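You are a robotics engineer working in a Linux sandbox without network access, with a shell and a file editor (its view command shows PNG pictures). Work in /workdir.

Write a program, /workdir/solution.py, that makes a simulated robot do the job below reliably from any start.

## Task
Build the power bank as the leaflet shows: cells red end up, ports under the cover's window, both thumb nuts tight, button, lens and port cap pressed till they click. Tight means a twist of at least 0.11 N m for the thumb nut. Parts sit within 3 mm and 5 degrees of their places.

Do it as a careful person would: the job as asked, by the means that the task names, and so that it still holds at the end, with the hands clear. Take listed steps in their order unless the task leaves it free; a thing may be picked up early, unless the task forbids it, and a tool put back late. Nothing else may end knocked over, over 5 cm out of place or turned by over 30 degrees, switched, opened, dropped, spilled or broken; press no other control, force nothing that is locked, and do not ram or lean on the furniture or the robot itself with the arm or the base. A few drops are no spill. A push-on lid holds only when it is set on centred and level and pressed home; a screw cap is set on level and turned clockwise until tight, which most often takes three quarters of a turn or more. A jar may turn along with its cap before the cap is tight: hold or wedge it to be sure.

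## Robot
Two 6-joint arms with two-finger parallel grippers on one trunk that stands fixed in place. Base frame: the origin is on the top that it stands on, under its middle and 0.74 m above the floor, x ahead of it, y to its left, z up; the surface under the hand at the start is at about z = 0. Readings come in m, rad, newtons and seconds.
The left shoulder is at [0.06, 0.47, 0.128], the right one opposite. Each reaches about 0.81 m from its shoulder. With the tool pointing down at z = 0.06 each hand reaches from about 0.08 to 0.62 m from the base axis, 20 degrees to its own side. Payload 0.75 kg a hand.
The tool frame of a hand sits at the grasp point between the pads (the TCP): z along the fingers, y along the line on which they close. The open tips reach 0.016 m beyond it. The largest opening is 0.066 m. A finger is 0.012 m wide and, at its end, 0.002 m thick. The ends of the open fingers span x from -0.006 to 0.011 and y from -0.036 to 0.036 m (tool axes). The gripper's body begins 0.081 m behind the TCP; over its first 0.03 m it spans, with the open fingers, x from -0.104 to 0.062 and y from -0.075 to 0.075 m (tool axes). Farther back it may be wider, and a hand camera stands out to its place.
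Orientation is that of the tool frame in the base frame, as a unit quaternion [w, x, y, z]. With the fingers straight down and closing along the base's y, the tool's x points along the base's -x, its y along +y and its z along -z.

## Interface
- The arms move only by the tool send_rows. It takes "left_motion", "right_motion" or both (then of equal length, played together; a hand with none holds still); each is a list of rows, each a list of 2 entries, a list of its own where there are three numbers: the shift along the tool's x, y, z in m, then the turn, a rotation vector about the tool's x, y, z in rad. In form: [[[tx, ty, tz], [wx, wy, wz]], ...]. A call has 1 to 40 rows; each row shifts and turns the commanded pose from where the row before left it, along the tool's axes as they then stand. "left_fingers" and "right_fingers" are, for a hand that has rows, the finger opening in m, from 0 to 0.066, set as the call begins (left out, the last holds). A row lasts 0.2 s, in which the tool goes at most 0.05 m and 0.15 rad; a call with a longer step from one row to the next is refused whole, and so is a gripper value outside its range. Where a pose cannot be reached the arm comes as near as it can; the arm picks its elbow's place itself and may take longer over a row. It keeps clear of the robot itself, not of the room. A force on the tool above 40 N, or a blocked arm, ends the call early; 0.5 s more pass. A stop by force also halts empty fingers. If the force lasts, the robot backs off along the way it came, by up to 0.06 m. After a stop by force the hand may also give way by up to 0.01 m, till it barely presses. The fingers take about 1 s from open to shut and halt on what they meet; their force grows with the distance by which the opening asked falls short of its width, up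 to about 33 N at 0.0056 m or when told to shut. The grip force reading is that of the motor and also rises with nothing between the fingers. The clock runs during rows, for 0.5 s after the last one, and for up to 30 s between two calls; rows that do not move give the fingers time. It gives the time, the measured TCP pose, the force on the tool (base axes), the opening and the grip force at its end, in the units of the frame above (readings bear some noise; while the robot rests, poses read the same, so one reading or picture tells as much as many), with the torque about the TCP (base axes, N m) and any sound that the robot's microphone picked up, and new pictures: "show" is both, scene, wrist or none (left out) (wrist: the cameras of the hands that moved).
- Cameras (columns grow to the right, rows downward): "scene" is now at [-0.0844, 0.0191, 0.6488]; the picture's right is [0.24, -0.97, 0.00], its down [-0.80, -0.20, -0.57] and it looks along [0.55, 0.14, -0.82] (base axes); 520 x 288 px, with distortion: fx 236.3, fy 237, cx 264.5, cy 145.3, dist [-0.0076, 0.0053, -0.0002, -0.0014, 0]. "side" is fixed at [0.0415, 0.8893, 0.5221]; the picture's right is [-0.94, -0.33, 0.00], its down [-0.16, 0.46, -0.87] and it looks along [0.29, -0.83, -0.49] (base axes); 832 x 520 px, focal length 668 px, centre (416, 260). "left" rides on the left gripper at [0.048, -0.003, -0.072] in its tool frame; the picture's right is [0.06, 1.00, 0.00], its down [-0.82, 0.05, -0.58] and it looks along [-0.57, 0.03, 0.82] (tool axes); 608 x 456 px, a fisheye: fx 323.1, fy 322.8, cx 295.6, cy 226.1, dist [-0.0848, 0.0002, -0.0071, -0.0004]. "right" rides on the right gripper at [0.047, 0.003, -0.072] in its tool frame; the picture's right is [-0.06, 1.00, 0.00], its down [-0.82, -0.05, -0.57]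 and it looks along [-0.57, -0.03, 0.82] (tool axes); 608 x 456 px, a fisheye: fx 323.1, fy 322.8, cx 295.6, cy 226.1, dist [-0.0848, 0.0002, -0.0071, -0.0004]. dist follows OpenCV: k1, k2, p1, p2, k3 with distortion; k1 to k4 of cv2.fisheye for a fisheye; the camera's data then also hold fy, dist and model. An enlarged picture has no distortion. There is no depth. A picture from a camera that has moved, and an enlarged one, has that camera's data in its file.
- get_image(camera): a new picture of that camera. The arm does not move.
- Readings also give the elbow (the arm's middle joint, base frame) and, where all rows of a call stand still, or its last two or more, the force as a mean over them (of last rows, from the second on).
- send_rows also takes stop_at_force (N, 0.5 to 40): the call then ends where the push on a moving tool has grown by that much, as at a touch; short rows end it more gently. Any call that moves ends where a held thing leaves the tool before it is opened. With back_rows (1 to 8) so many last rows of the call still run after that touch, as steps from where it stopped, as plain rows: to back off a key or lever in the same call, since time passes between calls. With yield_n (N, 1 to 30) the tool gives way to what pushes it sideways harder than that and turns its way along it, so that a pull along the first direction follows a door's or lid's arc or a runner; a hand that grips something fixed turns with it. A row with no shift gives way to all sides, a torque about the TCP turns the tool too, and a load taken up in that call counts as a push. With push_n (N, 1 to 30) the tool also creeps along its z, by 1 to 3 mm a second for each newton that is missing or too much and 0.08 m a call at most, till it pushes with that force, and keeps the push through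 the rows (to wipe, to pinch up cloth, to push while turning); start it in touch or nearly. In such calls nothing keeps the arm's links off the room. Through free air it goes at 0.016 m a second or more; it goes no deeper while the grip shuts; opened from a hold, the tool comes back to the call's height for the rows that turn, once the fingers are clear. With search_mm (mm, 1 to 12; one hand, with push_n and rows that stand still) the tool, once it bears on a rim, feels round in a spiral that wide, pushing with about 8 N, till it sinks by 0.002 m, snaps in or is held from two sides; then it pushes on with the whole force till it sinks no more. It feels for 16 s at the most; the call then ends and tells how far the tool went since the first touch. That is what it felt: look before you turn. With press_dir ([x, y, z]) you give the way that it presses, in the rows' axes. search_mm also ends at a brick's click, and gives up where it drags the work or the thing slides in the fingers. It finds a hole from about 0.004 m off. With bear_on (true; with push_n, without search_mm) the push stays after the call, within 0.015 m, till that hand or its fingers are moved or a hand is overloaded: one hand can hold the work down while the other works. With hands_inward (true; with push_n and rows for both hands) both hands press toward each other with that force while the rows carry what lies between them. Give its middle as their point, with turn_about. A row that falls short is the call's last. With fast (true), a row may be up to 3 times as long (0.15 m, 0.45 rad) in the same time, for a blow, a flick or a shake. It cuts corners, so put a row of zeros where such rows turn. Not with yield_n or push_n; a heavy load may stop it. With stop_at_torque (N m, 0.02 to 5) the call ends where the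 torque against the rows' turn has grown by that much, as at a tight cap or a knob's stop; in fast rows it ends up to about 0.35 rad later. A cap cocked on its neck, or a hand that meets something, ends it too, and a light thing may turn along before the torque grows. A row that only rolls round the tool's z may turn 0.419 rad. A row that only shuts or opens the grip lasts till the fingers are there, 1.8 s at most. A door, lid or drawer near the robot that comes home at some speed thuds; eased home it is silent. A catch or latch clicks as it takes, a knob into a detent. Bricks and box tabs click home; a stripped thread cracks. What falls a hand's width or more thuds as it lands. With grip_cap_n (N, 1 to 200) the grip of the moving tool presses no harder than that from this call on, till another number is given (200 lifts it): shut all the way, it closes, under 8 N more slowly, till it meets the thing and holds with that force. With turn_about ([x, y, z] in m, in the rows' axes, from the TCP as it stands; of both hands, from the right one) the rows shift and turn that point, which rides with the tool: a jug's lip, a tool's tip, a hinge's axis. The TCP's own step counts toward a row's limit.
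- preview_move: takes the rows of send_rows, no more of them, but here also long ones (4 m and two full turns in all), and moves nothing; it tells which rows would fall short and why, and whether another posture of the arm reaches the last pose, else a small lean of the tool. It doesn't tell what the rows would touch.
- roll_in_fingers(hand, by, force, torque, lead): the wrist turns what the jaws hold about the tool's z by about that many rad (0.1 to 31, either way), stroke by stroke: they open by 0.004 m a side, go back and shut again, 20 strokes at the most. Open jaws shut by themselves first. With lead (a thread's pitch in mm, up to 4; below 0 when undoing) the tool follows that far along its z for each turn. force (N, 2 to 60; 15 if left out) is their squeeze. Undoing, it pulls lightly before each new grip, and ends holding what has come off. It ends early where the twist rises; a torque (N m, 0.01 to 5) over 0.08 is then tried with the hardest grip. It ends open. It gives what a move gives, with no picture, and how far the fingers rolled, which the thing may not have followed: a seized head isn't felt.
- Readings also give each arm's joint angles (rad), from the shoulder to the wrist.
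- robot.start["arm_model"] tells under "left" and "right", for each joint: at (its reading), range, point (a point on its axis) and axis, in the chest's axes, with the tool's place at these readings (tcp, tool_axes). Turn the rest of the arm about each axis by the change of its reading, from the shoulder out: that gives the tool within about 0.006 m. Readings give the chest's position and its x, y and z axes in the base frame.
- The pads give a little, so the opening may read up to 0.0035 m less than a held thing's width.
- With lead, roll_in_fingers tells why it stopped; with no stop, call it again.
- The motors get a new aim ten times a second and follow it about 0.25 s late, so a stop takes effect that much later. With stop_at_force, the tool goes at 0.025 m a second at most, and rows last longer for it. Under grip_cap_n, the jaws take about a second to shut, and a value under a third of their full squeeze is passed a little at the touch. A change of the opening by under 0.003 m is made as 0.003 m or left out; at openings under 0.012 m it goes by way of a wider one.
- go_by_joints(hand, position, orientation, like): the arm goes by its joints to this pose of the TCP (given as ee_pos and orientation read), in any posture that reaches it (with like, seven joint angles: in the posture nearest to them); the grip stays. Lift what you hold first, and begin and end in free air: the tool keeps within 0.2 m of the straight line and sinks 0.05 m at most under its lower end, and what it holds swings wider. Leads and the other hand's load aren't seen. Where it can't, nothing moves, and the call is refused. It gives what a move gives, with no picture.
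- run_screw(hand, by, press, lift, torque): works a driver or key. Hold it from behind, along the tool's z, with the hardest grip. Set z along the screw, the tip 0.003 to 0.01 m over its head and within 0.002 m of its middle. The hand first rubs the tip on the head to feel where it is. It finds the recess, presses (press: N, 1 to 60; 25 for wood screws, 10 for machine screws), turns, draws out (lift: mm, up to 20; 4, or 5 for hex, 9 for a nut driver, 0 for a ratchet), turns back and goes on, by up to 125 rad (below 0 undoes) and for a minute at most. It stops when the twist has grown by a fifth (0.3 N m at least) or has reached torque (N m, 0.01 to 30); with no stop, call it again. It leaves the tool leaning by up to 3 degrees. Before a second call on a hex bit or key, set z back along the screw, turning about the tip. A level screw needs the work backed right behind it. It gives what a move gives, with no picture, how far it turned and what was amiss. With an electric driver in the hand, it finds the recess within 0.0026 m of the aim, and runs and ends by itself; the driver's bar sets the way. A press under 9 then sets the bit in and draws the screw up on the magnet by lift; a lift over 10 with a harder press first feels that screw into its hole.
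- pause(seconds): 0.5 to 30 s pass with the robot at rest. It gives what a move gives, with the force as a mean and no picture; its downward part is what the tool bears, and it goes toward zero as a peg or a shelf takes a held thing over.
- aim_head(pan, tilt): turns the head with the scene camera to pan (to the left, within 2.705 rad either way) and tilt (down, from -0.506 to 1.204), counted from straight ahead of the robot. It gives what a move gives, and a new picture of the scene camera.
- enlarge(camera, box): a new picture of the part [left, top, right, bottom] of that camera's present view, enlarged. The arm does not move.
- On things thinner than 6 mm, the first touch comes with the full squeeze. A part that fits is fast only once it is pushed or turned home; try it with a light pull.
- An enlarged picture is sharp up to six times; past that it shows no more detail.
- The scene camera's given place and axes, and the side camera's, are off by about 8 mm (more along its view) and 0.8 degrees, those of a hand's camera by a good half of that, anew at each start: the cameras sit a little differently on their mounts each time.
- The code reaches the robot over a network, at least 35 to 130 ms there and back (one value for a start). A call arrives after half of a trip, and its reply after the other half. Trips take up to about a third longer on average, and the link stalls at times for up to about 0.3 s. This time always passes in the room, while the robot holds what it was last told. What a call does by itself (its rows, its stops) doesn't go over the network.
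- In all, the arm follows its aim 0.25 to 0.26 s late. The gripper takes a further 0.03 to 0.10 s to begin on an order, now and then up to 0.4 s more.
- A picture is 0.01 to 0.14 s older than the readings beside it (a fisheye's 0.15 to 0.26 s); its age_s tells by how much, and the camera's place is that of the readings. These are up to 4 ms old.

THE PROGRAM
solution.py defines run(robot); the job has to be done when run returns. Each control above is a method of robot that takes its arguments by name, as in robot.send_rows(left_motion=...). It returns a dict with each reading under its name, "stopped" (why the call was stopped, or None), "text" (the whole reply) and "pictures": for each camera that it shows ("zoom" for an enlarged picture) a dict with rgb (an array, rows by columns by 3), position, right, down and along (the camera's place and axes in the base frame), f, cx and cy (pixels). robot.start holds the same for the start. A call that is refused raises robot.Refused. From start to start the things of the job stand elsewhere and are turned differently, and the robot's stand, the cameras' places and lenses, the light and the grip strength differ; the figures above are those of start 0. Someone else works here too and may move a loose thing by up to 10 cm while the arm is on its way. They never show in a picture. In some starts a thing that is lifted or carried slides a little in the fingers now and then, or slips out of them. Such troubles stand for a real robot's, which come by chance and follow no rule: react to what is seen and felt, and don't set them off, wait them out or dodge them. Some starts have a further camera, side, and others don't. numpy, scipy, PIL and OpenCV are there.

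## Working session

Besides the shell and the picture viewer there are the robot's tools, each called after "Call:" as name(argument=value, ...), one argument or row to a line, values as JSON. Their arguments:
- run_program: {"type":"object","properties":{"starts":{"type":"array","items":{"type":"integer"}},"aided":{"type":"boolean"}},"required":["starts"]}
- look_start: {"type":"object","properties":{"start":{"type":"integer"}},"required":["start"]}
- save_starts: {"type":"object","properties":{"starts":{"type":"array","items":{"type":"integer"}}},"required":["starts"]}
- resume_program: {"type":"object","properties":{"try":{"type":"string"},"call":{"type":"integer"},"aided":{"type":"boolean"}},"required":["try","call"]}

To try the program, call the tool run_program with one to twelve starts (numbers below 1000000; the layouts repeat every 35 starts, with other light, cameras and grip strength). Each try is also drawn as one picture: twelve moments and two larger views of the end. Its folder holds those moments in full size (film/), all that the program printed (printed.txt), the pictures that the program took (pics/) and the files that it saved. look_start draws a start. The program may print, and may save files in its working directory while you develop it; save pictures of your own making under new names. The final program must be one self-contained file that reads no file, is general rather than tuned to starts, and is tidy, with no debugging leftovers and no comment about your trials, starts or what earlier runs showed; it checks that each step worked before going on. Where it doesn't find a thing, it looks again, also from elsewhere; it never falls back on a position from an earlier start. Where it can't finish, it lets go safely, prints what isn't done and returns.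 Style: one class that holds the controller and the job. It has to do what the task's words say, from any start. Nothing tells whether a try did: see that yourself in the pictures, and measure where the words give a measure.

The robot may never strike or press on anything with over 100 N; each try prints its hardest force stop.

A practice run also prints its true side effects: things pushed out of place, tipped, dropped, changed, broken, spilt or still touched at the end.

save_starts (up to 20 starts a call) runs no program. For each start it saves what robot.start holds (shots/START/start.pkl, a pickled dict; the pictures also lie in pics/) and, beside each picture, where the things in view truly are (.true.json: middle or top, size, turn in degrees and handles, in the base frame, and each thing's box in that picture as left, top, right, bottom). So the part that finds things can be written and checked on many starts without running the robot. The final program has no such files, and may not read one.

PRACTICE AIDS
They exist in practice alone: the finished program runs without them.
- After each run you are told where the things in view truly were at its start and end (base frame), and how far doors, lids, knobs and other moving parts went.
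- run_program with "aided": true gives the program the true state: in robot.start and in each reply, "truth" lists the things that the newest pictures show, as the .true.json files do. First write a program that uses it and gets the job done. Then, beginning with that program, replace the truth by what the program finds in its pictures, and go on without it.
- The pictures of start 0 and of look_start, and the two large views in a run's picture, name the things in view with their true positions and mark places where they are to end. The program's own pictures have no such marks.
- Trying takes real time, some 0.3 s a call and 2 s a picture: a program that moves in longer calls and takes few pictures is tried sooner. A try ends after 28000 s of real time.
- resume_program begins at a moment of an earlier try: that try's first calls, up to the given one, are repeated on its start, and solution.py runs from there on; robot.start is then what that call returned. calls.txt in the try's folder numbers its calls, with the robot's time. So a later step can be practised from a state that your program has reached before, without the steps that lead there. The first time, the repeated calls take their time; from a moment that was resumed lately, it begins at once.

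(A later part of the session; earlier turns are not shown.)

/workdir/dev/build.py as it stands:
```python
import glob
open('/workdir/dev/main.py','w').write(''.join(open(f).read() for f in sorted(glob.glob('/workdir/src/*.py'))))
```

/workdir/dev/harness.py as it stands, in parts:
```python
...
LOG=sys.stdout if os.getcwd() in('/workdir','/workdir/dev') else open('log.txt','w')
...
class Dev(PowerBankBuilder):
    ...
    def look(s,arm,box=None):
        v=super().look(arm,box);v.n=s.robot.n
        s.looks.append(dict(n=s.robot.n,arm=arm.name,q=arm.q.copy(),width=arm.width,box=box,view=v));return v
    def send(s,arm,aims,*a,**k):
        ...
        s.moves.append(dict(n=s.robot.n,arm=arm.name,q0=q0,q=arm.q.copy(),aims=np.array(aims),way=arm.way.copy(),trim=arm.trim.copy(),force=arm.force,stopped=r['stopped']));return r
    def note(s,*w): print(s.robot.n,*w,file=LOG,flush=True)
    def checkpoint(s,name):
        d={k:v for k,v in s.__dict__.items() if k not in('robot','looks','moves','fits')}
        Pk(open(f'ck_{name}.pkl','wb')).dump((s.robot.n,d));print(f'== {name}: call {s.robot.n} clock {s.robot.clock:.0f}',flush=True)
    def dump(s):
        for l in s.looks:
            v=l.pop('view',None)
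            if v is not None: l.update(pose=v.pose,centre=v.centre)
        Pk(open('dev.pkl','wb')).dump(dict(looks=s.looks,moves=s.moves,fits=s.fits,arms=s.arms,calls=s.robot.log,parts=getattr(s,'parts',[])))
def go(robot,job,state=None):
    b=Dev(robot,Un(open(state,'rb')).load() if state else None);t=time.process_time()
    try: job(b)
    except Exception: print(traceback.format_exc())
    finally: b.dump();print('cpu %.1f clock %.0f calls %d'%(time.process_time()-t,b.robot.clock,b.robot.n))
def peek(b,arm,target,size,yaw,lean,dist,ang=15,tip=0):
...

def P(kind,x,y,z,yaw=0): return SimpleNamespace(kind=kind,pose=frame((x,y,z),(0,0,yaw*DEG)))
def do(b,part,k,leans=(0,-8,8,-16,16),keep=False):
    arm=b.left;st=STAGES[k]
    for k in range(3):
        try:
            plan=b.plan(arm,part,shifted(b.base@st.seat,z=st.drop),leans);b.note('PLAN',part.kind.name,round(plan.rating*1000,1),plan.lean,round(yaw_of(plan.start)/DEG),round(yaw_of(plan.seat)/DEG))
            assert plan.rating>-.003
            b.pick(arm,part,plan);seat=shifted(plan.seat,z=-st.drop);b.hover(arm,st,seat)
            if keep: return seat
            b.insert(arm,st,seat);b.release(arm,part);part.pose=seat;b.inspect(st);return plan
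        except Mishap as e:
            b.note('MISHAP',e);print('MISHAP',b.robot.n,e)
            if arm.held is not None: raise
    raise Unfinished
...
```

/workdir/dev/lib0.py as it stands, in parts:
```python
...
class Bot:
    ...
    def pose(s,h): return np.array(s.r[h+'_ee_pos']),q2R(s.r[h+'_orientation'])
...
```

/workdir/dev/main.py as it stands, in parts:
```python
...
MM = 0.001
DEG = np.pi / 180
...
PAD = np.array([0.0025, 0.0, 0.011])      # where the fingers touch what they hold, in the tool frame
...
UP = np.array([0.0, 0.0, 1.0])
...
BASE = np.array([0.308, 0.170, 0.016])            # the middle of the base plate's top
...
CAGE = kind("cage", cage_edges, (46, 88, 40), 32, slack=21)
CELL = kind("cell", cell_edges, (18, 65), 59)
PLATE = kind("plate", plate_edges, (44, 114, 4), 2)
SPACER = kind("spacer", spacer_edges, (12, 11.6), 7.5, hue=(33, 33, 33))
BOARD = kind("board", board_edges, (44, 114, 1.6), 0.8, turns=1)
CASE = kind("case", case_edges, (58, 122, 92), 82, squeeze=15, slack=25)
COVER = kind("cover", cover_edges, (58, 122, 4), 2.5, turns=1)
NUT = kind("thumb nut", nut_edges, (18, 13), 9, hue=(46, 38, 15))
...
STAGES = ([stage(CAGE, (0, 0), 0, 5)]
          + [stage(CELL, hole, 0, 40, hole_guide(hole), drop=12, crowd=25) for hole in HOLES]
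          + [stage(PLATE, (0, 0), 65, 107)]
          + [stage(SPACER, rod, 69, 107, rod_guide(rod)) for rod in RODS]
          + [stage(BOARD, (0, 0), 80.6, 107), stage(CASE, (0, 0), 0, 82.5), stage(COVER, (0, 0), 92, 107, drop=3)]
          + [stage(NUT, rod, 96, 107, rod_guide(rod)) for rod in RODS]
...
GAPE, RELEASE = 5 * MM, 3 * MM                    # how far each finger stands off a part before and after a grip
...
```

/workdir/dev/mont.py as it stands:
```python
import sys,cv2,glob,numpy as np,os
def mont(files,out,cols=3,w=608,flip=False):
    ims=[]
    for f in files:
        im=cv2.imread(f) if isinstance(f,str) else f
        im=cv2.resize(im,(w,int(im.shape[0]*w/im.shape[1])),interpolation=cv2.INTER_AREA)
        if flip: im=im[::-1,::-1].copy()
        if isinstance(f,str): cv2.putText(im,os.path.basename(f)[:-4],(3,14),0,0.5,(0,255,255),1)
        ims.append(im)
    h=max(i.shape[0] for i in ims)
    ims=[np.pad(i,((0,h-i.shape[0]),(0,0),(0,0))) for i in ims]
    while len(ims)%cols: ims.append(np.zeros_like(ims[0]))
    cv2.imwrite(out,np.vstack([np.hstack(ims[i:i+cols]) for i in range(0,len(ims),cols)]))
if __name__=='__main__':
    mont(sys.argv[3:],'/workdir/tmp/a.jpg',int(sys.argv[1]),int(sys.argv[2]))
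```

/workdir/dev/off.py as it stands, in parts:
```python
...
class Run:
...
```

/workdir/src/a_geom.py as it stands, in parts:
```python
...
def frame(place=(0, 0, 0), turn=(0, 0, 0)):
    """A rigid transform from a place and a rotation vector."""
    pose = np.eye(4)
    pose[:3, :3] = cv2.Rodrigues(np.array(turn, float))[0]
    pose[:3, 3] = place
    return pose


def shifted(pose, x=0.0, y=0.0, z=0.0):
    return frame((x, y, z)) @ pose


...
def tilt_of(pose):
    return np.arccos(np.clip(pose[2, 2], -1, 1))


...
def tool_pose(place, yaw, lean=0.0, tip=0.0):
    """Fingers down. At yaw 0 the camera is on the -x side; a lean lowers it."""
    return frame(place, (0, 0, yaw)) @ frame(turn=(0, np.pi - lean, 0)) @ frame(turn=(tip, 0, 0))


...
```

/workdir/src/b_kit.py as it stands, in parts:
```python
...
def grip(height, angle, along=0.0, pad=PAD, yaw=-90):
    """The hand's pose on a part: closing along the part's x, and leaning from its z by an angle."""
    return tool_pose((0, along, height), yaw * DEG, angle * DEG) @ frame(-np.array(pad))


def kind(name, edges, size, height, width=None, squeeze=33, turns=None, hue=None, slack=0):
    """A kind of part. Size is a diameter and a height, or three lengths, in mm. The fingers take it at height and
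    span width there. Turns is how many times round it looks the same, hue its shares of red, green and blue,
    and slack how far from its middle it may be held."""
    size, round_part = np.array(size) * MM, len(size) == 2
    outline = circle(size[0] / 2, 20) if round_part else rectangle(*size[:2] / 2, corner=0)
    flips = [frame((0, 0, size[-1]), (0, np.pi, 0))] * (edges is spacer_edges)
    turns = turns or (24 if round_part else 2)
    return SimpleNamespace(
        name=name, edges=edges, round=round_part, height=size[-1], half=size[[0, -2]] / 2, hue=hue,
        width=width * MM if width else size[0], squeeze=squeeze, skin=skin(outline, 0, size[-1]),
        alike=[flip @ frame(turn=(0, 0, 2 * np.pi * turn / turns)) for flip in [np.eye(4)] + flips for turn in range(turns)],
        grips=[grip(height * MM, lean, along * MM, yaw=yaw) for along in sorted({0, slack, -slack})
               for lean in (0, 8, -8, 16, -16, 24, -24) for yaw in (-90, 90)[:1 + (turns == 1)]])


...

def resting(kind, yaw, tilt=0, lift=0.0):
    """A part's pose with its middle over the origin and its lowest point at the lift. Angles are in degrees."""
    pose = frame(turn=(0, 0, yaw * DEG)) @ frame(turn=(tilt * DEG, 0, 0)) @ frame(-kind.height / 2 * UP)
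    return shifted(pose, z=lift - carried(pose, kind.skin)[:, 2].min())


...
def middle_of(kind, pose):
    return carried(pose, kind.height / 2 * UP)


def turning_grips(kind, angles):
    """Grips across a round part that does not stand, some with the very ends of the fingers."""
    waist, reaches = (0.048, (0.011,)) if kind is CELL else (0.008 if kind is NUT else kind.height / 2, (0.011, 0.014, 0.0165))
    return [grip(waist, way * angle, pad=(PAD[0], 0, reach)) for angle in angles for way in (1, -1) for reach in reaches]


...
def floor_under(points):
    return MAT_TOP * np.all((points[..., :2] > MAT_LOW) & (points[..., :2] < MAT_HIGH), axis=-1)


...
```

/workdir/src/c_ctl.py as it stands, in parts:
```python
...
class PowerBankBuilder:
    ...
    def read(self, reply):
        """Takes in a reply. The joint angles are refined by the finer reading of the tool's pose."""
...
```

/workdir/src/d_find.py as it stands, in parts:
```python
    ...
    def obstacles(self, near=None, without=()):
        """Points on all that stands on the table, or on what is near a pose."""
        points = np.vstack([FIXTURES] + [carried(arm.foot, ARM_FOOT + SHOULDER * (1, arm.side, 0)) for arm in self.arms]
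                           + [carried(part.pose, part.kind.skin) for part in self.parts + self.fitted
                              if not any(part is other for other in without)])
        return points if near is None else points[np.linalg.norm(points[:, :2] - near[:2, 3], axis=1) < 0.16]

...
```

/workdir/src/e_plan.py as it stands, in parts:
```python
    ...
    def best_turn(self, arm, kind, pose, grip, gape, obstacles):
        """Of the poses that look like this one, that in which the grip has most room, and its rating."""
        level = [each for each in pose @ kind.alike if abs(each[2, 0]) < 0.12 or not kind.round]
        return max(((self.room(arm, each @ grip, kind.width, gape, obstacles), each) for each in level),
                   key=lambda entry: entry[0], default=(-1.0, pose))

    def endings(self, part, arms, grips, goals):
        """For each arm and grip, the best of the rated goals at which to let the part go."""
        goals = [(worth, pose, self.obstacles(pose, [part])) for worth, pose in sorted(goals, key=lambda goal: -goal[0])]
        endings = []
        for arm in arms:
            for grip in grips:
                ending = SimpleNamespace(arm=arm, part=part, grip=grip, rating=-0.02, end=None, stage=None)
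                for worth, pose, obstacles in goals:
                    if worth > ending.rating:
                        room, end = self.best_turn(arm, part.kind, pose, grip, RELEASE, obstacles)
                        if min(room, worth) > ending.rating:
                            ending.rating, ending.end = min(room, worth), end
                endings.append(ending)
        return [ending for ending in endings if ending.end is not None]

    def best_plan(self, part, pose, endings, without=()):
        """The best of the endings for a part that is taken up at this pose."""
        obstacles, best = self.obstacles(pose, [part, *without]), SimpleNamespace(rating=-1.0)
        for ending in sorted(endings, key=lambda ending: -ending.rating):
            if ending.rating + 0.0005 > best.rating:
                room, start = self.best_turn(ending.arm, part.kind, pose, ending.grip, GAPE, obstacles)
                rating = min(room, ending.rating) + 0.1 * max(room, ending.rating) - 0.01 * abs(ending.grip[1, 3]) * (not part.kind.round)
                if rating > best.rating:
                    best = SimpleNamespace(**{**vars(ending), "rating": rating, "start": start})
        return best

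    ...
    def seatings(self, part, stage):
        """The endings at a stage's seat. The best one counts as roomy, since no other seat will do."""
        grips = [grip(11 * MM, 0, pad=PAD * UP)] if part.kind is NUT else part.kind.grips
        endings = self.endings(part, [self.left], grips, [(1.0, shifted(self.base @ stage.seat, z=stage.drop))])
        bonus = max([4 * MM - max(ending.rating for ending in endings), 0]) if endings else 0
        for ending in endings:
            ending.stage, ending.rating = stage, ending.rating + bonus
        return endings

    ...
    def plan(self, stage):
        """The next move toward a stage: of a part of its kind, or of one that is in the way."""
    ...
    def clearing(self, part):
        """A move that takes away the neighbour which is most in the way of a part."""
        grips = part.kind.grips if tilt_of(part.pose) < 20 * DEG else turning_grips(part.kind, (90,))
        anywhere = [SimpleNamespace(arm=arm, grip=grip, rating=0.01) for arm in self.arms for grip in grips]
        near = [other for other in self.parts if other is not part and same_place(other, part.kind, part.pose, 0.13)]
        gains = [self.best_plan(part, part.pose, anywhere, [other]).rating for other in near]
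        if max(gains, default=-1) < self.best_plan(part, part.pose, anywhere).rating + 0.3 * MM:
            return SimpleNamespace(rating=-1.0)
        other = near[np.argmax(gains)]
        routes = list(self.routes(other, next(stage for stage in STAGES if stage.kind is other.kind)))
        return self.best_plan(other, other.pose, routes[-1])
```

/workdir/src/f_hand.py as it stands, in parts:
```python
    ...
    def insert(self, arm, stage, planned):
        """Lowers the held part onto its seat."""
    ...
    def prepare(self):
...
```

```bash
cd /workdir && python3 - <<'E'
p='dev/harness.py';s=open(p).read()
s=s.replace("""        v=super().look(arm,box);v.n=s.robot.n
        s.looks.append(dict(n=s.robot.n,arm=arm.name,q=arm.q.copy(),width=arm.width,box=box,view=v));return v""","""        v=super().look(arm,box);v.n=s.robot.n
        s.looks.append(dict(n=s.robot.n,arm=arm.name,q=arm.q.copy(),width=arm.width,box=box,pose=v.pose,centre=v.centre));return v""")
s=s.replace("""        for l in s.looks:
            v=l.pop('view',None)
            if v is not None: l.update(pose=v.pose,centre=v.centre)
""","")
s=s.replace("""    def note(s,*w): print(s.robot.n,*w,file=LOG,flush=True)""","""    def note(s,*w):
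        print(s.robot.n,*w,file=LOG,flush=True)
        if w[0] in('MISHAP','JAM'): print(s.robot.n,'stage',len(s.fitted),*w)
    def complete(s,stage):
        super().complete(stage);s.checkpoint(str(len(s.fitted)));s.dump()""")
s=s.replace("print(f'== {name}: call {s.robot.n} clock {s.robot.clock:.0f}',flush=True)","print(f'== {name}: call {s.robot.n} clock {s.robot.clock:.0f} cpu {time.process_time():.0f}',file=LOG,flush=True)")
s=s.replace("def P(kind,x,y,z,yaw=0): return SimpleNamespace(kind=kind,","def P(kind,x,y,z,yaw=0): return SimpleNamespace(kind=kind,sure=True,")
s=s[:s.index('def do(b,part')]
s=s.replace("except Exception: print(traceback.format_exc())","except Exception: print(traceback.format_exc()[-900:])")
s=s.replace("print('cpu %.1f clock %.0f calls %d'%(time.process_time()-t,b.robot.clock,b.robot.n))","print('fitted %d cpu %.1f clock %.0f calls %d'%(len(b.fitted),time.process_time()-t,b.robot.clock,b.robot.n))")
open(p,'w').write(s)
E
cd dev && python3 build.py && cat > t20.py <<'E'
from off import *
# planner on true layouts
r=Run('023_start0');b=r.b;b.arms=r.arms;b.left,b.right=b.arms;b.base=frame(BASE);b.note=lambda *w:None
N={'cell cage':CAGE,'cell':CELL,'contact plate':PLATE,'spacer':SPACER,'charger board':BOARD,'orange case':CASE,'top cover':COVER,'thumb nut':NUT}
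for s in map(int,sys.argv[1:]):
    th=json.load(open(f'/workdir/shots/{s}/pics/000_scene.true.json'))['things'];o=[x for x in th if x['name']=='contact plate'][0]['centre'][1]-.01
    for a in b.arms: a.foot=frame((0,-o,0));a.calibration=np.zeros(18)
    b.parts=[];b.fitted=[]
    for t in th:
        k=N[t['name']];c=np.array(t['centre'])-(0,o,0);tilt=t.get('tilt',0) or 0;tilt=0 if tilt<10 else tilt
        yaw=t['yaw']+90 if not k.round else (90 if c[0]<.21 and c[1]<0 and c[1]>-.135 else 0)
        z=.02 if k in(PLATE,BOARD,COVER) else floor_under(c)
        b.parts.append(SimpleNamespace(kind=k,sure=True,pose=shifted(resting(k,yaw,tilt),*c[:2],z)))
    out=[];t0=time.time()
    for st in STAGES[:16]:
        for i in range(7):
            try: p=b.plan(st)
            except Mishap: out.append('!!!'+st.kind.name);p=None;break
            if p.stage is None or p.rating<.001: out.append('%s:%s%s %.1f a%.0f t%.0f/%.0f'%(p.arm.name[0],p.part.kind.name[:6],'' if p.stage else '>(%.0f,%.0f)'%tuple(1000*p.end[:2,3]),1000*p.rating,180-tilt_of(p.grip)/DEG,180-tilt_of(p.start@p.grip)/DEG,180-tilt_of(p.end@p.grip)/DEG))
            if p.stage: p.part.pose=shifted(p.end,z=-st.drop);b.parts=[q for q in b.parts if q is not p.part];b.fitted.append(p.part);break
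            p.part.pose=p.end if tilt_of(p.end)>.5 or tilt_of(p.end)<.01 else shifted(resting(p.part.kind,0),*middle_of(p.part.kind,p.end)[:2],floor_under(p.end[:3,3]))
        if p is None: break
    print(s,'o%.2f %.0fs'%(o,time.time()-t0),' | '.join(out),flush=True)
E
export OMP_NUM_THREADS=1; python3 t20.py 0 13 18 12
```

```text
0 o0.00 14s r:spacer>(160,50) 0.6 a0 t0/0 | r:thumb >(291,9) 4.5 a40 t2/26
13 o0.05 17s l:cell>(130,202) 1.6 a90 t0/0 | r:cell>(130,-100) 1.1 a58 t32/58 | r:spacer>(160,109) 3.2 a50 t40/36 | r:thumb >(290,-50) 4.4 a8 t8/8
18 o-0.05 29s l:case>(130,350) 5.5 a0 t0/0 | l:cell>(410,170) 5.5 a0 t0/0 | r:spacer>(160,110) 4.3 a0 t0/0 | r:spacer>(160,50) 3.1 a8 t8/8 | l:thumb >(354,410) 4.2 a105 t15/15 | l:thumb >(342,450) 4.4 a50 t40/37
12 o-0.05 31s r:spacer>(160,110) 3.2 a0 t0/0 | r:spacer>(160,229) 3.2 a50 t40/36 | r:thumb >(148,110) 3.7 a58 t32/44
```

```bash
cd /workdir/dev && export OMP_NUM_THREADS=1; python3 - <<'E'
from off import *
r=Run('023_start0');b=r.b;b.arms=r.arms;b.left,b.right=b.arms;b.base=frame(BASE);b.parts=[];b.fitted=[]
for o in(-.05,0,.05,.1):
  for a in b.arms: a.foot=frame((0,-o,0));a.calibration=np.zeros(18)
  for x in(.19,.25):
   for yaw in(0,180):
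    p=shifted(resting(CELL,yaw,90),x,.522,0);ob=b.obstacles(p)
    out=[]
    for g in turning_grips(CELL,(30,40,50,58,70)):
        rm,st=b.best_turn(b.left,CELL,p,g,GAPE,ob);out.append('%.1f'%(1000*rm) if rm>-.5 else '--')
    print(o,x,yaw,out)
for a in b.arms: a.foot=frame((0,0,0))
for sp in((.38,.3),(.3,.52),(.15,.2),(.41,.17)):
    p=shifted(resting(CELL,0,0),*sp,0.004);ob=b.obstacles(p);print(sp,['%.1f'%(1000*b.best_turn(b.left,CELL,p,g,GAPE,ob)[0]) for g in turning_grips(CELL,(30,40,50,58,70))])
E
```

```text
-0.05 0.19 0 ['-137.1', '--', '-65.7', '-3.1', '-0.5', '-6.3', '-3.1', '-6.3', '-5.7', '-5.9']
-0.05 0.19 180 ['-113.1', '--', '-41.7', '-1.5', '-0.5', '-6.3', '-1.4', '-6.3', '-5.7', '-5.9']
-0.05 0.25 0 ['-137.2', '-40.1', '-65.8', '-7.3', '-0.6', '-0.9', '0.4', '0.1', '3.1', '2.9']
-0.05 0.25 180 ['-113.1', '-16.1', '-41.8', '-1.5', '-0.6', '-0.9', '0.4', '0.1', '3.1', '2.9']
0 0.19 0 ['-137.1', '--', '-65.8', '-6.8', '-6.0', '-6.3', '-8.3', '-8.6', '-12.1', '-12.2']
0 0.19 180 ['-113.0', '-16.0', '-41.7', '-1.4', '-0.5', '-0.8', '0.6', '0.2', '3.2', '-5.0']
0 0.25 0 ['-137.2', '-40.2', '-65.9', '-7.4', '-0.7', '-1.0', '0.4', '0.1', '3.1', '2.9']
0 0.25 180 ['-113.1', '-16.1', '-41.7', '-1.5', '-0.5', '-0.9', '0.5', '0.2', '3.2', '2.9']
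0.05 0.19 0 ['-137.2', '--', '-65.9', '-8.5', '-14.5', '-14.8', '-20.6', '-20.8', '-13.2', '-13.2']
0.05 0.19 180 ['-113.0', '-16.0', '-41.6', '-1.4', '-0.4', '-0.8', '0.6', '0.2', '3.3', '2.9']
0.05 0.25 0 ['-137.3', '-40.3', '-66.0', '-7.4', '-0.8', '-1.0', '0.3', '0.1', '3.0', '2.9']
0.05 0.25 180 ['-113.1', '-16.0', '-41.7', '-1.4', '-0.5', '-0.8', '0.5', '0.2', '3.2', '2.9']
0.1 0.19 0 ['-137.4', '--', '-66.1', '-1.8', '-0.9', '-1.1', '0.2', '0.0', '2.9', '2.9']
0.1 0.19 180 ['-113.0', '-16.0', '-41.6', '-1.4', '-0.4', '-0.8', '0.6', '0.3', '3.3', '2.9']
0.1 0.25 0 ['-137.4', '-40.4', '-66.1', '-7.5', '-0.8', '-1.1', '0.2', '0.0', '2.9', '2.9']
0.1 0.25 180 ['-113.0', '-16.0', '-41.7', '-1.4', '-0.5', '-0.8', '0.6', '0.2', '3.3', '2.9']
(0.38, 0.3) ['4.0', '4.3', '3.9', '4.2', '3.9', '3.9', '3.9', '0.5', '-1000.0', '-1000.0']
(0.3, 0.52) ['3.9', '4.4', '3.9', '4.4', '3.9', '4.4', '3.9', '4.3', '-1000.0', '-1000.0']
(0.15, 0.2) ['3.9', '4.4', '3.9', '4.4', '3.9', '4.4', '3.9', '4.2', '-1000.0', '-1000.0']
(0.41, 0.17) ['3.9', '4.1', '3.8', '3.8', '3.6', '3.7', '3.4', '0.8', '-1000.0', '-1000.0']
```

```bash
cd /workdir && python3 - <<'E'
p='src/b_kit.py';s=open(p).read()
s=s.replace('''    """The hand's pose on a part: closing along the part's x, and leaning from its z by an angle."""
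    return tool_pose((0, along, height), yaw * DEG, angle * DEG) @ frame(-np.array(pad))
''','''    """The hand's pose on a part, closing along the part's x and leaning from its z by an angle, and what speaks against it."""
    return SimpleNamespace(pose=tool_pose((0, along, height), yaw * DEG, angle * DEG) @ frame(-np.array(pad)),
                           cost=0.03 * abs(along) + 0.2 * (pad[2] - PAD[2]))
''')
s=s.replace('''(0.048, (0.011,)) if''','''(0.046, (0.011, 0.0135)) if''')
open(p,'w').write(s)
p='src/e_plan.py';s=open(p).read()
s=s.replace('''grip=grip, rating=-0.02, end=None, stage=None)''','''grip=grip.pose, cost=grip.cost, rating=-0.02, end=None, stage=None)''')
s=s.replace('''self.best_turn(arm, part.kind, pose, grip, RELEASE, obstacles)''','''self.best_turn(arm, part.kind, pose, grip.pose, RELEASE, obstacles)
                        room -= 1.2 * MM * (floor_under(pose[:3, 3]) == 0)''')
s=s.replace(''' - 0.01 * abs(ending.grip[1, 3]) * (not part.kind.round)''',''' - ending.cost''')
s=s.replace("SimpleNamespace(arm=arm, grip=grip, rating=0.01)","SimpleNamespace(arm=arm, grip=grip.pose, cost=grip.cost, rating=0.01)")
s=s.replace("ending.rating + 0.0005 > best.rating","ending.rating + 0.6 * MM - ending.cost > best.rating")
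open(p,'w').write(s)
E
cd dev; python3 build.py; export OMP_NUM_THREADS=1; (python3 t20.py $(seq 0 2 34) > ../tmp/p0.txt &  python3 t20.py $(seq 1 2 34) > ../tmp/p1.txt; wait); sort -n ../tmp/p0.txt ../tmp/p1.txt | cut -c1-330
```

```text
0 o0.00 15s r:spacer>(270,10) 0.6 a0 t0/0 | r:thumb >(291,9) 3.8 a40 t2/26
1 o0.00 13s r:spacer>(270,10) 4.4 a0 t0/0 | r:spacer>(270,10) 4.3 a0 t0/0 | r:thumb >(290,10) 2.2 a0 t0/0
2 o0.00 6s r:spacer>(270,10) 4.3 a0 t0/0
3 o0.05 8s r:spacer>(270,-60) -0.3 a0 t0/0 | r:thumb >(290,-50) 4.9 a0 t0/0
4 o0.00 13s r:spacer>(270,10) 4.3 a0 t0/0 | r:spacer>(270,10) -0.3 a0 t0/0 | r:thumb >(290,10) 4.9 a0 t0/0
5 o0.00 4s r:thumb >(290,10) 4.9 a0 t0/0
6 o0.00 14s r:spacer>(270,10) 4.4 a0 t0/0 | r:spacer>(270,10) 4.1 a0 t0/0 | r:thumb >(290,10) 4.9 a0 t0/0
7 o0.00 30s r:spacer>(270,10) 4.4 a0 t0/0 | r:spacer>(269,10) 1.9 a58 t32/44 | r:thumb >(290,10) 5.4 a0 t0/0
8 o0.05 7s l:spacer -1.7 a8 t8/8 | r:thumb >(290,-50) 5.1 a0 t0/0
9 o-0.05 18s r:spacer>(430,119) 1.9 a50 t40/36 | r:spacer>(270,10) -1.2 a0 t0/0 | r:thumb >(290,10) 4.9 a0 t0/0
10 o0.05 15s r:spacer>(270,-60) 1.5 a0 t0/0 | r:thumb >(289,11) 2.5 a58 t32/45
11 o0.00 7s r:spacer>(270,10) 4.4 a0 t0/0 | r:thumb >(290,10) 5.4 a0 t0/0
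12 o-0.05 32s r:spacer>(270,10) 3.2 a0 t0/0 | r:spacer>(430,119) 2.1 a50 t40/36 | r:thumb >(289,11) 2.9 a58 t32/44
13 o0.05 17s l:cell>(430,330) 3.2 a58 t32/58 | l:spacer>(411,290) 2.1 a50 t40/36 | r:thumb >(290,-50) 4.4 a8 t8/8
14 o0.00 13s r:spacer>(270,10) 4.4 a0 t0/0 | r:spacer>(270,10) 0.1 a0 t0/0 | r:thumb >(290,10) 5.0 a0 t0/0
15 o0.00 13s r:spacer>(270,10) 4.4 a0 t0/0 | r:spacer>(270,10) 4.2 a0 t0/0 | r:thumb >(290,10) 5.1 a0 t0/0
16 o-0.05 14s r:spacer>(270,10) 4.3 a0 t0/0 | r:spacer>(270,10) -0.4 a0 t0/0 | r:thumb >(290,10) 4.4 a0 t0/0
17 o0.00 26s l:cell>(386,282) -1.2 a135 t45/45 | l:cell>(410,137) 3.0 a135 t45/45 | l:cell>(370,310) 3.3 a58 t32/58 | r:spacer>(270,10) 4.4 a0 t0/0 | r:spacer>(270,10) 1.4 a0 t0/0 | r:thumb >(290,10) 4.9 a0 t0/0
18 o-0.05 31s l:case>(130,350) 4.5 a0 t0/0 | l:cell>(410,170) 5.5 a0 t0/0 | r:spacer>(270,10) 4.3 a0 t0/0 | r:spacer>(270,10) 3.1 a8 t8/8 | l:thumb >(410,446) 2.8 a135 t45/45 | l:thumb >(362,410) 3.3 a50 t40/36
19 o-0.05 14s l:cell>(390,110) 3.4 a58 t32/58 | r:spacer>(270,10) 4.3 a0 t0/0 | r:spacer>(270,10) 3.2 a0 t0/0 | r:thumb >(290,10) 5.0 a0 t0/0
20 o0.00 7s l:cell>(360,300) 3.5 a58 t32/58 | r:thumb >(290,10) 5.4 a0 t0/0
21 o0.00 12s r:spacer>(270,10) -0.3 a0 t0/0 | r:spacer>(270,10) -0.3 a0 t0/0 | r:thumb >(290,10) 5.3 a0 t0/0
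22 o0.00 22s l:case>(130,-10) 4.5 a0 t0/0 | r:spacer>(270,10) 4.2 a0 t0/0 | r:spacer>(270,10) 1.5 a0 t0/0 | r:thumb >(371,9) 2.7 a58 t32/44
23 o0.00 13s r:spacer>(270,10) 4.4 a0 t0/0 | r:spacer>(270,10) 4.3 a0 t0/0 | r:thumb >(290,10) 5.4 a0 t0/0
24 o0.10 14s l:thumb >(289,-49) 2.7 a30 t7/16
25 o0.00 6s r:spacer>(270,10) 4.5 a0 t0/0
26 o0.00 8s l:cell>(360,300) 3.5 a58 t32/58 | r:thumb >(290,10) 4.9 a0 t0/0
27 o0.00 7s r:spacer>(270,10) 4.3 a0 t0/0 | r:thumb >(290,10) 5.0 a0 t0/0
28 o0.00 17s l:cell>(360,300) 3.5 a58 t32/58 | r:spacer>(270,10) 4.3 a0 t0/0 | r:spacer>(270,-60) 2.7 a8 t8/8 | r:thumb >(290,10) 5.1 a0 t0/0
29 o0.00 14s r:spacer>(270,10) 2.9 a0 t0/0 | r:spacer>(270,10) 0.5 a0 t0/0 | r:thumb >(290,10) 5.3 a0 t0/0
30 o0.00 33s r:spacer>(270,10) 4.4 a0 t0/0 | r:spacer>(270,10) 4.5 a0 t0/0 | l:thumb >(420,386) 2.7 a135 t45/45 | l:thumb >(362,350) 3.3 a50 t40/36
31 o0.00 14s r:spacer>(270,-60) 2.9 a8 t8/8 | r:spacer>(270,10) 0.5 a0 t0/0 | r:thumb >(290,10) 5.0 a0 t0/0
32 o0.00 25s l:cell>(350,320) 3.5 a58 t32/58 | r:spacer>(270,10) 4.4 a0 t0/0 | r:spacer>(270,10) 4.5 a0 t0/0 | r:thumb >(292,10) 2.6 a30 t7/17
33 o0.00 13s r:spacer>(270,10) 4.4 a0 t0/0 | r:spacer>(270,10) 4.4 a0 t0/0 | r:thumb >(290,10) 5.2 a0 t0/0
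34 o0.05 20s l:cell>(360,300) 3.4 a58 t32/58 | r:spacer>(269,10) 1.6 a50 t40/36 | r:thumb >(290,-50) 5.4 a0 t0/0
```

```bash
cd /workdir && python3 - <<'E'
p='src/b_kit.py';s=open(p).read()
s=s.replace("cost=0.03 * abs(along) + 0.2 * (pad[2] - PAD[2]))","cost=0.03 * abs(along) + 0.2 * (pad[2] - PAD[2]) + 0.3 * abs(pad[0] - PAD[0]))")
s=s.replace('''for yaw in (-90, 90)[:1 + (turns == 1)]])''','''for yaw in (-90, 90)[:1 + (turns == 1)]]
        + [grip(height * MM, 0, pad=PAD + (aside, 0, 0)) for aside in (-2.5 * MM, 2.5 * MM) if round_part])''')
open(p,'w').write(s)
p='src/e_plan.py';s=open(p).read()
s=s.replace("[grip(11 * MM, 0, pad=PAD * UP)] if part.kind is NUT else part.kind.grips","[SCREWING] if part.kind is NUT else part.kind.grips")
open(p,'w').write(s)
p='src/b_kit.py';s=open(p).read()
s=s.replace('''

def resting(kind''','''SCREWING = SimpleNamespace(pose=grip(10.5 * MM, 0, pad=PAD * UP).pose, cost=0.0)      # the nut on the axis of the wrist


def resting(kind''',1)
open(p,'w').write(s)
E
python3 dev/build.py; cat > solution.py <<'E'
import sys; sys.path.insert(0,'/workdir/dev')
from harness import *
def job(b):
    b.prepare();b.checkpoint('0')
    for st in STAGES[:15]: b.complete(st)
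def run(robot): go(robot,job)
E
sed -i '1i import os;os.environ["OMP_NUM_THREADS"]=os.environ["OPENBLAS_NUM_THREADS"]="1"' dev/harness.py
```

```text
(no output)
```

Call:
run_program(
  starts=[0,12,13,18],
)

```text
start 0: the program ran to its end; ended at 853 s after 600 calls; force stops 0; side effects: none; picture: runs/027_start0/film.png
truly, at the start (base frame, m): cell cage middle [0.456, 0.183, 0.028], turned -122.0 degrees; cell middle [0.264, 0.478, 0.041], turned 172.0 degrees; cell middle [0.248, 0.39, 0.041], turned -90.0 degrees; cell middle [0.248, 0.34, 0.041], turned -90.0 degrees; cell middle [0.248, 0.29, 0.041], turned -90.0 degrees; cell middle [0.3, 0.44, 0.041], turned -90.0 degrees; cell middle [0.3, 0.39, 0.041], turned -90.0 degrees; cell middle [0.3, 0.34, 0.041], turned -90.0 degrees; cell middle [0.3, 0.29, 0.041], turned -90.0 degrees; contact plate middle [0.251, 0.01, 0.022], turned -90.0 degrees; spacer middle [0.325, -0.149, 0.006], turned -97.0 degrees; spacer middle [0.215, -0.084, 0.014], turned 175.0 degrees; charger board middle [0.331, 0.01, 0.026], turned -90.0 degrees; orange case middle [0.413, 0.405, 0.054], turned -90.0 degrees; top cover middle [0.418, 0.01, 0.026], turned -90.0 degrees; thumb nut middle [0.241, -0.15, 0.009], turned -64.0 degrees
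truly, at the end (base frame, m): cell cage middle [0.308, 0.169, 0.036], turned -90.0 degrees; cell middle [0.319, 0.179, 0.048], turned 79.0 degrees; cell middle [0.297, 0.138, 0.048], turned -77.0 degrees; cell middle [0.298, 0.159, 0.048], turned -101.0 degrees; cell middle [0.297, 0.201, 0.048], turned -154.0 degrees; cell middle [0.318, 0.201, 0.048], turned 167.0 degrees; cell middle [0.319, 0.137, 0.048], turned 169.0 degrees; cell middle [0.318, 0.158, 0.048], turned -146.0 degrees; cell middle [0.298, 0.18, 0.048], turned -103.0 degrees; contact plate middle [0.308, 0.17, 0.083], turned -90.0 degrees; spacer middle [0.308, 0.118, 0.091], turned -134.0 degrees; spacer middle [0.307, 0.221, 0.091], turned -37.0 degrees; charger board middle [0.307, 0.169, 0.103], turned -89.0 degrees; orange case middle [0.307, 0.169, 0.062], turned -90.0 degrees; top cover middle [0.307, 0.169, 0.113], turned -90.0 degrees; thumb nut middle [0.241, -0.15, 0.009], turned -64.0 degrees
fitted 15 cpu 35.9 clock 853 calls 600

start 12: the program ran to its end; ended at 1171 s after 830 calls; force stops 0; side effects: none; picture: runs/027_start12/film.png
truly, at the start (base frame, m): cell cage middle [0.418, 0.22, 0.028], turned -90.0 degrees; cell middle [0.222, 0.4, 0.041], turned -124.0 degrees; cell middle [0.248, 0.34, 0.041], turned -90.0 degrees; cell middle [0.248, 0.29, 0.041], turned -90.0 degrees; cell middle [0.248, 0.24, 0.041], turned -90.0 degrees; cell middle [0.3, 0.39, 0.041], turned -90.0 degrees; cell middle [0.3, 0.34, 0.041], turned -90.0 degrees; cell middle [0.3, 0.29, 0.041], turned -90.0 degrees; cell middle [0.3, 0.24, 0.041], turned -90.0 degrees; contact plate middle [0.251, -0.04, 0.022], turned -90.0 degrees; spacer middle [0.208, -0.201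, 0.006], turned 111.0 degrees; spacer middle [0.201, -0.134, 0.006], turned 88.0 degrees; charger board middle [0.331, -0.04, 0.026], turned -90.0 degrees; orange case middle [0.413, 0.355, 0.054], turned -90.0 degrees; top cover middle [0.418, -0.04, 0.026], turned -90.0 degrees; thumb nut middle [0.334, -0.202, 0.009], turned 179.0 degrees
truly, at the end (base frame, m): cell cage middle [0.309, 0.12, 0.036], turned -89.0 degrees; cell middle [0.32, 0.088, 0.048], turned 141.0 degrees; cell middle [0.319, 0.109, 0.048], turned -147.0 degrees; cell middle [0.299, 0.088, 0.048], turned -69.0 degrees; cell middle [0.298, 0.152, 0.048], turned -152.0 degrees; cell middle [0.319, 0.131, 0.048], turned -168.0 degrees; cell middle [0.319, 0.152, 0.048], turned -153.0 degrees; cell middle [0.299, 0.109, 0.048], turned -101.0 degrees; cell middle [0.298, 0.13, 0.048], turned -101.0 degrees; contact plate middle [0.308, 0.12, 0.083], turned -90.0 degrees; spacer middle [0.308, 0.172, 0.091], turned 115.0 degrees; spacer middle [0.309, 0.068, 0.091], turned -154.0 degrees; charger board middle [0.309, 0.12, 0.103], turned -89.0 degrees; orange case middle [0.309, 0.12, 0.062], turned -89.0 degrees; top cover middle [0.308, 0.12, 0.113], turned -89.0 degrees; thumb nut middle [0.334, -0.202, 0.009], turned 179.0 degrees
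526 stage 11 MISHAP it is no longer where it was seen
692 stage 14 JAM
702 stage 14 JAM
712 stage 14 JAM
722 stage 14 JAM
732 stage 14 JAM
743 stage 14 JAM
745 stage 14 MISHAP it does not go in
fitted 15 cpu 72.7 clock 1171 calls 830

start 13: the program ran to its end; ended at 1368 s after 924 calls; force stops 0; side effects: none; picture: runs/027_start13/film.png
truly, at the start (base frame, m): cell cage middle [0.454, 0.426, 0.028], turned -121.0 degrees; cell middle [0.252, 0.573, 0.009], turned 0.0 degrees; cell middle [0.248, 0.44, 0.041], turned -90.0 degrees; cell middle [0.248, 0.39, 0.041], turned -90.0 degrees; cell middle [0.248, 0.34, 0.041], turned -90.0 degrees; cell middle [0.3, 0.49, 0.041], turned -90.0 degrees; cell middle [0.3, 0.44, 0.041], turned -90.0 degrees; cell middle [0.282, 0.377, 0.041], turned 167.0 degrees; cell middle [0.293, 0.305, 0.041], turned 20.0 degrees; contact plate middle [0.251, 0.06, 0.022], turned -90.0 degrees; spacer middle [0.281, -0.017, 0.014], turned -27.0 degrees; spacer middle [0.201, -0.009, 0.006], turned 90.0 degrees; charger board middle [0.331, 0.06, 0.026], turned -90.0 degrees; orange case middle [0.362, 0.444, 0.054], turned 90.0 degrees; top cover middle [0.418, 0.06, 0.026], turned -90.0 degrees; thumb nut middle [0.316, -0.082, 0.015], turned 61.0 degrees
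truly, at the end (base frame, m): cell cage middle [0.308, 0.22, 0.036], turned -90.0 degrees; cell middle [0.319, 0.188, 0.048], turned 161.0 degrees; cell middle [0.318, 0.231, 0.048], turned -168.0 degrees; cell middle [0.318, 0.252, 0.048], turned -147.0 degrees; cell middle [0.297, 0.209, 0.048], turned -130.0 degrees; cell middle [0.297, 0.188, 0.048], turned -97.0 degrees; cell middle [0.319, 0.21, 0.048], turned 103.0 degrees; cell middle [0.298, 0.231, 0.048], turned 36.0 degrees; contact plate middle [0.307, 0.22, 0.083], turned -90.0 degrees; spacer middle [0.308, 0.272, 0.091], turned -14.0 degrees; spacer middle [0.201, -0.009, 0.006], turned 90.0 degrees; charger board middle [0.331, 0.06, 0.026], turned -90.0 degrees; orange case middle [0.362, 0.444, 0.054], turned 90.0 degrees; top cover middle [0.418, 0.06, 0.026], turned -90.0 degrees; thumb nut middle [0.316, -0.082, 0.015], turned 61.0 degrees; thumb nut middle [0.421, -0.101, 0.009], turned 178.0 degrees
522 stage 11 MISHAP the fingers did not close on it
595 stage 11 MISHAP the fingers did not close on it
704 stage 11 MISHAP the fingers did not close on it
813 stage 11 MISHAP the fingers did not close on it
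922 stage 11 MISHAP the fingers did not close on it
Traceback (most recent call last):
  File "/workdir/dev/harness.py", line 51, in go
    try: job(b)
         ~~~^^^
  File "solution.py", line 5, in job
    for st in STAGES[:15]: b.complete(st)
                           ~~~~~~~~~~^^^^
  File "/workdir/dev/harness.py", line 43, in complete
    super().complete(stage);s.checkpoint(str(len(s.fitted)));s.dump()
    ~~~~~~~~~~~~~~~~^^^^^^^
  File "/workdir/dev/main.py", line 1475, in complete
    raise Unfinished(f"{stage.kind.name}: {mishaps[-1] if mishaps else 'the hand cannot take it'}")
main.Unfinished: spacer: the fingers did not close on it

fitted 11 cpu 125.6 clock 1368 calls 924

start 18: the program ran to its end; ended at 974 s after 667 calls; force stops 0; side effects: none; picture: runs/027_start18/film.png
truly, at the start (base frame, m): cell cage middle [0.345, 0.335, 0.028], turned 90.0 degrees; cell middle [0.224, 0.405, 0.041], turned -30.0 degrees; cell middle [0.248, 0.34, 0.041], turned -90.0 degrees; cell middle [0.248, 0.29, 0.041], turned -90.0 degrees; cell middle [0.248, 0.24, 0.041], turned -90.0 degrees; cell middle [0.3, 0.39, 0.041], turned -90.0 degrees; cell middle [0.3, 0.34, 0.041], turned -90.0 degrees; cell middle [0.3, 0.29, 0.041], turned -90.0 degrees; cell middle [0.334, 0.234, 0.041], turned -126.0 degrees; contact plate middle [0.251, -0.04, 0.022], turned -90.0 degrees; spacer middle [0.257, -0.129, 0.014], turned 48.0 degrees; spacer middle [0.33, -0.179, 0.014], turned -65.0 degrees; charger board middle [0.331, -0.04, 0.026], turned -90.0 degrees; orange case middle [0.413, 0.355, 0.054], turned -90.0 degrees; top cover middle [0.418, -0.04, 0.026], turned -90.0 degrees; thumb nut middle [0.197, -0.082, 0.009], turned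 90.0 degrees
truly, at the end (base frame, m): cell cage middle [0.309, 0.119, 0.036], turned -90.0 degrees; cell middle [0.298, 0.109, 0.048], turned -57.0 degrees; cell middle [0.319, 0.151, 0.048], turned -149.0 degrees; cell middle [0.32, 0.13, 0.048], turned -133.0 degrees; cell middle [0.319, 0.108, 0.048], turned -123.0 degrees; cell middle [0.319, 0.087, 0.048], turned 170.0 degrees; cell middle [0.298, 0.087, 0.048], turned -76.0 degrees; cell middle [0.299, 0.151, 0.048], turned -176.0 degrees; cell middle [0.298, 0.129, 0.048], turned -124.0 degrees; contact plate middle [0.309, 0.12, 0.083], turned -90.0 degrees; spacer middle [0.309, 0.171, 0.091], turned 84.0 degrees; spacer middle [0.309, 0.068, 0.091], turned -128.0 degrees; charger board middle [0.309, 0.119, 0.103], turned -90.0 degrees; orange case middle [0.309, 0.119, 0.062], turned -90.0 degrees; top cover middle [0.309, 0.119, 0.113], turned -90.0 degrees; thumb nut middle [0.197, -0.082, 0.009], turned 90.0 degrees
fitted 15 cpu 44.9 clock 974 calls 667
```

```bash
cd /workdir
grep -E "identify|survey|PLAN|level|==" runs/027_start12/log.txt | grep -v " cell \|level \[[-0-9.]*, .*, " | cut -c1-260 | head -60
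```

```text
111 identify port cap [383.   159.5   15.35] ['port t0 y-41 z15 0.84 150', 'port t0 y-54 z15 0.84 150', 'port t0 y-71 z15 0.84 150']
120 identify button [ 432.5  -140.5     6.42] ['butt t0 y168 z13 0.95 86', 'butt t85 y-66 z13 0.78 54', 'butt t180 y-5 z13 0.71 54', 'butt t93 y-158 z13 0.74 46', 'butt t86 y-150 z14 0.74 46']
129 identify lens [428. 119.  14.] ['lens t0 y-20 z13 1.00 96', 'lens t180 y173 z13 0.75 64', 'lens t81 y-159 z14 0.59 18', 'lens t88 y-178 z15 0.59 16', 'lens t86 y-91 z15 0.56 12']
138 identify thumb nut [ 333.5  -152.5     8.89] ['thum t90 y-1 z8 0.77 66', 'thum t90 y179 z9 0.52 6', 'thum t91 y-92 z8 0.51 2', 'lens t84 y-23 z9 0.48 -4', 'lens t93 y4 z7 0.46 -8']
146 identify thumb nut [ 381.5  -152.5     8.89] ['thum t90 y0 z8 0.75 62', 'lens t93 y5 z7 0.53 6', 'thum t90 y-92 z8 0.48 -4', 'lens t2 y148 z6 0.46 -8', 'thum t90 y180 z9 0.45 -12']
154 identify spacer [200.   -85.     5.93] ['spac t94 y90 z6 0.80 74', 'spac t86 y-90 z6 0.80 74', 'spac t87 y100 z6 0.49 -2', 'spac t94 y-79 z6 0.49 -2', 'spac t90 y-112 z6 0.43 -16']
162 identify spacer [ 207.5 -151.     5.8] ['spac t3 y132 z7 0.74 60', 'spac t178 y-49 z7 0.73 58', 'spac t85 y88 z6 0.47 -8', 'spac t93 y130 z6 0.47 -8', 'spac t95 y-92 z6 0.46 -10']
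== 0: call 162 clock 235 cpu 22
162   level [np.float64(5.2)]
162 PLAN left cage fit 5.2 alpha 8 [417.87 269.94   8.  ] [308. 170.  16.] tilts 8 8
== 1: call 189 clock 274 cpu 22
189   level [np.float64(5.0), np.float64(5.0), np.float64(5.0), np.float64(5.0), np.float64(5.0), np.float64(5.0), np.float64(4.9), np.float64(5.0)]
== 2: call 219 clock 316 cpu 23
219   level [np.float64(5.0), np.float64(5.0), np.float64(5.0), np.float64(5.0), np.float64(5.0), np.float64(5.0), np.float64(5.0)]
== 3: call 250 clock 359 cpu 25
250   level [np.float64(5.0), np.float64(5.0), np.float64(5.0), np.float64(5.0), np.float64(5.0), np.float64(5.0)]
== 4: call 278 clock 397 cpu 26
278   level [np.float64(4.4), np.float64(4.4), np.float64(4.4), np.float64(4.4), np.float64(4.4)]
== 5: call 306 clock 433 cpu 27
306   level [np.float64(4.4), np.float64(4.4), np.float64(4.4), np.float64(4.4)]
== 6: call 336 clock 471 cpu 28
336   level [np.float64(4.4), np.float64(4.4), np.float64(4.4)]
== 7: call 364 clock 506 cpu 28
364   level [np.float64(3.8), np.float64(3.8)]
== 8: call 392 clock 540 cpu 29
392   level [np.float64(4.5)]
== 9: call 420 clock 577 cpu 29
420   level [np.float64(4.5)]
420 PLAN left plate fit 4.5 alpha 0 [250.87   9.86  19.87] [308.09 169.91  81.53] tilts 0 0
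== 10: call 446 clock 615 cpu 30
446   level [np.float64(-999.6), np.float64(-999.6)]
446   level [np.float64(2.2), np.float64(3.7)]
446 PLAN right spacer shift 3.7 alpha 0 [ 207.6  -151.05    0.  ] [270.  10.   8.] tilts 0 0
465   level [np.float64(-999.6), np.float64(4.0)]
465 PLAN left spacer fit 4.0 alpha 0 [269.44   9.32   8.  ] [307.76 222.31  85.46] tilts 0 0
== 11: call 493 clock 692 cpu 42
493   level [np.float64(-999.6)]
493   level [np.float64(2.2)]
493 PLAN right spacer shift 2.2 alpha 50 [206.14 -84.37   5.93] [271.4   10.     9.43] tilts 40 36
521 identify spacer [269.45  10.56  15.07] ['spac t0 y125 z14 1.00 124', 'spac t180 y-55 z14 1.00 124', 'spac t87 y89 z14 0.48 -4', 'spac t93 y-92 z14 0.48 -4', 'spac t89 y174 z15 0.43 -16']
521   level [np.float64(3.9)]
521 PLAN left spacer fit 3.9 alpha 0 [270.34  11.09   8.  ] [308.51 118.07  85.5 ] tilts 0 0
574 identify lens [428. 119.  14.] ['lens t1 y127 z13 0.98 92', 'lens t179 y-50 z13 0.73 60', 'lens t89 y-180 z15 0.58 16', 'lens t87 y-90 z15 0.54 8', 'lens t89 y1 z15 0.53 6']
583 identify spacer [302.    71.    13.93] ['spac t2 y100 z15 0.71 52', 'spac t178 y-80 z15 0.71 52', 'spac t86 y10 z14 0.61 24', 'spac t89 y102 z15 0.59 20', 'spac t94 y-170 z14 0.59 20']
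583 survey case 414 405 54 y-0 t0; cover 417 10 23 y0 t0; board 331 10 21 y-0 t0; port cap 383 160 15 y60 t0; button 431 -139 14 y168 t0; lens 431 119 14 y127 t0; thumb nut 333 -152 9 y-1 t90; thumb nut 382 -152 9 y0 t90; spacer 303 70 14 y100 t0
583   level [np.float64(-2.5)]
583   level [np.float64(-2.8)]
583 PLAN left spacer fit -2.5 alpha 16 [302.83  70.3    8.  ] [308.51 118.07  85.5 ] tilts 16 16
== 12: call 617 clock 890 cpu 63
617   level [np.float64(4.6)]
617 PLAN left board fit 4.6 alpha 8 [330.75  10.37  19.74] [308.36 170.24  97.12] tilts 8 8
== 13: call 644 clock 929 cpu 64
644   level [np.float64(5.1)]
644 PLAN left case fit 5.1 alpha 0 [413.61 405.36   8.  ] [308.12 170.39  16.49] tilts 0 0
== 14: call 671 clock 970 cpu 64
671   level [np.float64(3.5)]
671 PLAN left cover fit 3.5 alpha 24 [417.47   9.68  21.19] [308.18 170.14 111.48] tilts 24 24
801 identify lens [428. 119.  14.] ['lens t0 y-12 z13 1.00 96', 'lens t180 y165 z13 0.75 64', 'lens t79 y-161 z14 0.59 18', 'lens t90 y-179 z15 0.57 14', 'lens t87 y-88 z16 0.57 14']
801 survey cover 420 7 23 y0 t0; port cap 383 160 15 y60 t0; button 431 -139 14 y168 t0; lens 431 119 14 y-12 t0; thumb nut 333 -152 9 y-1 t90; thumb nut 382 -152 9 y0 t90
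801   level [np.float64(3.5)]
```

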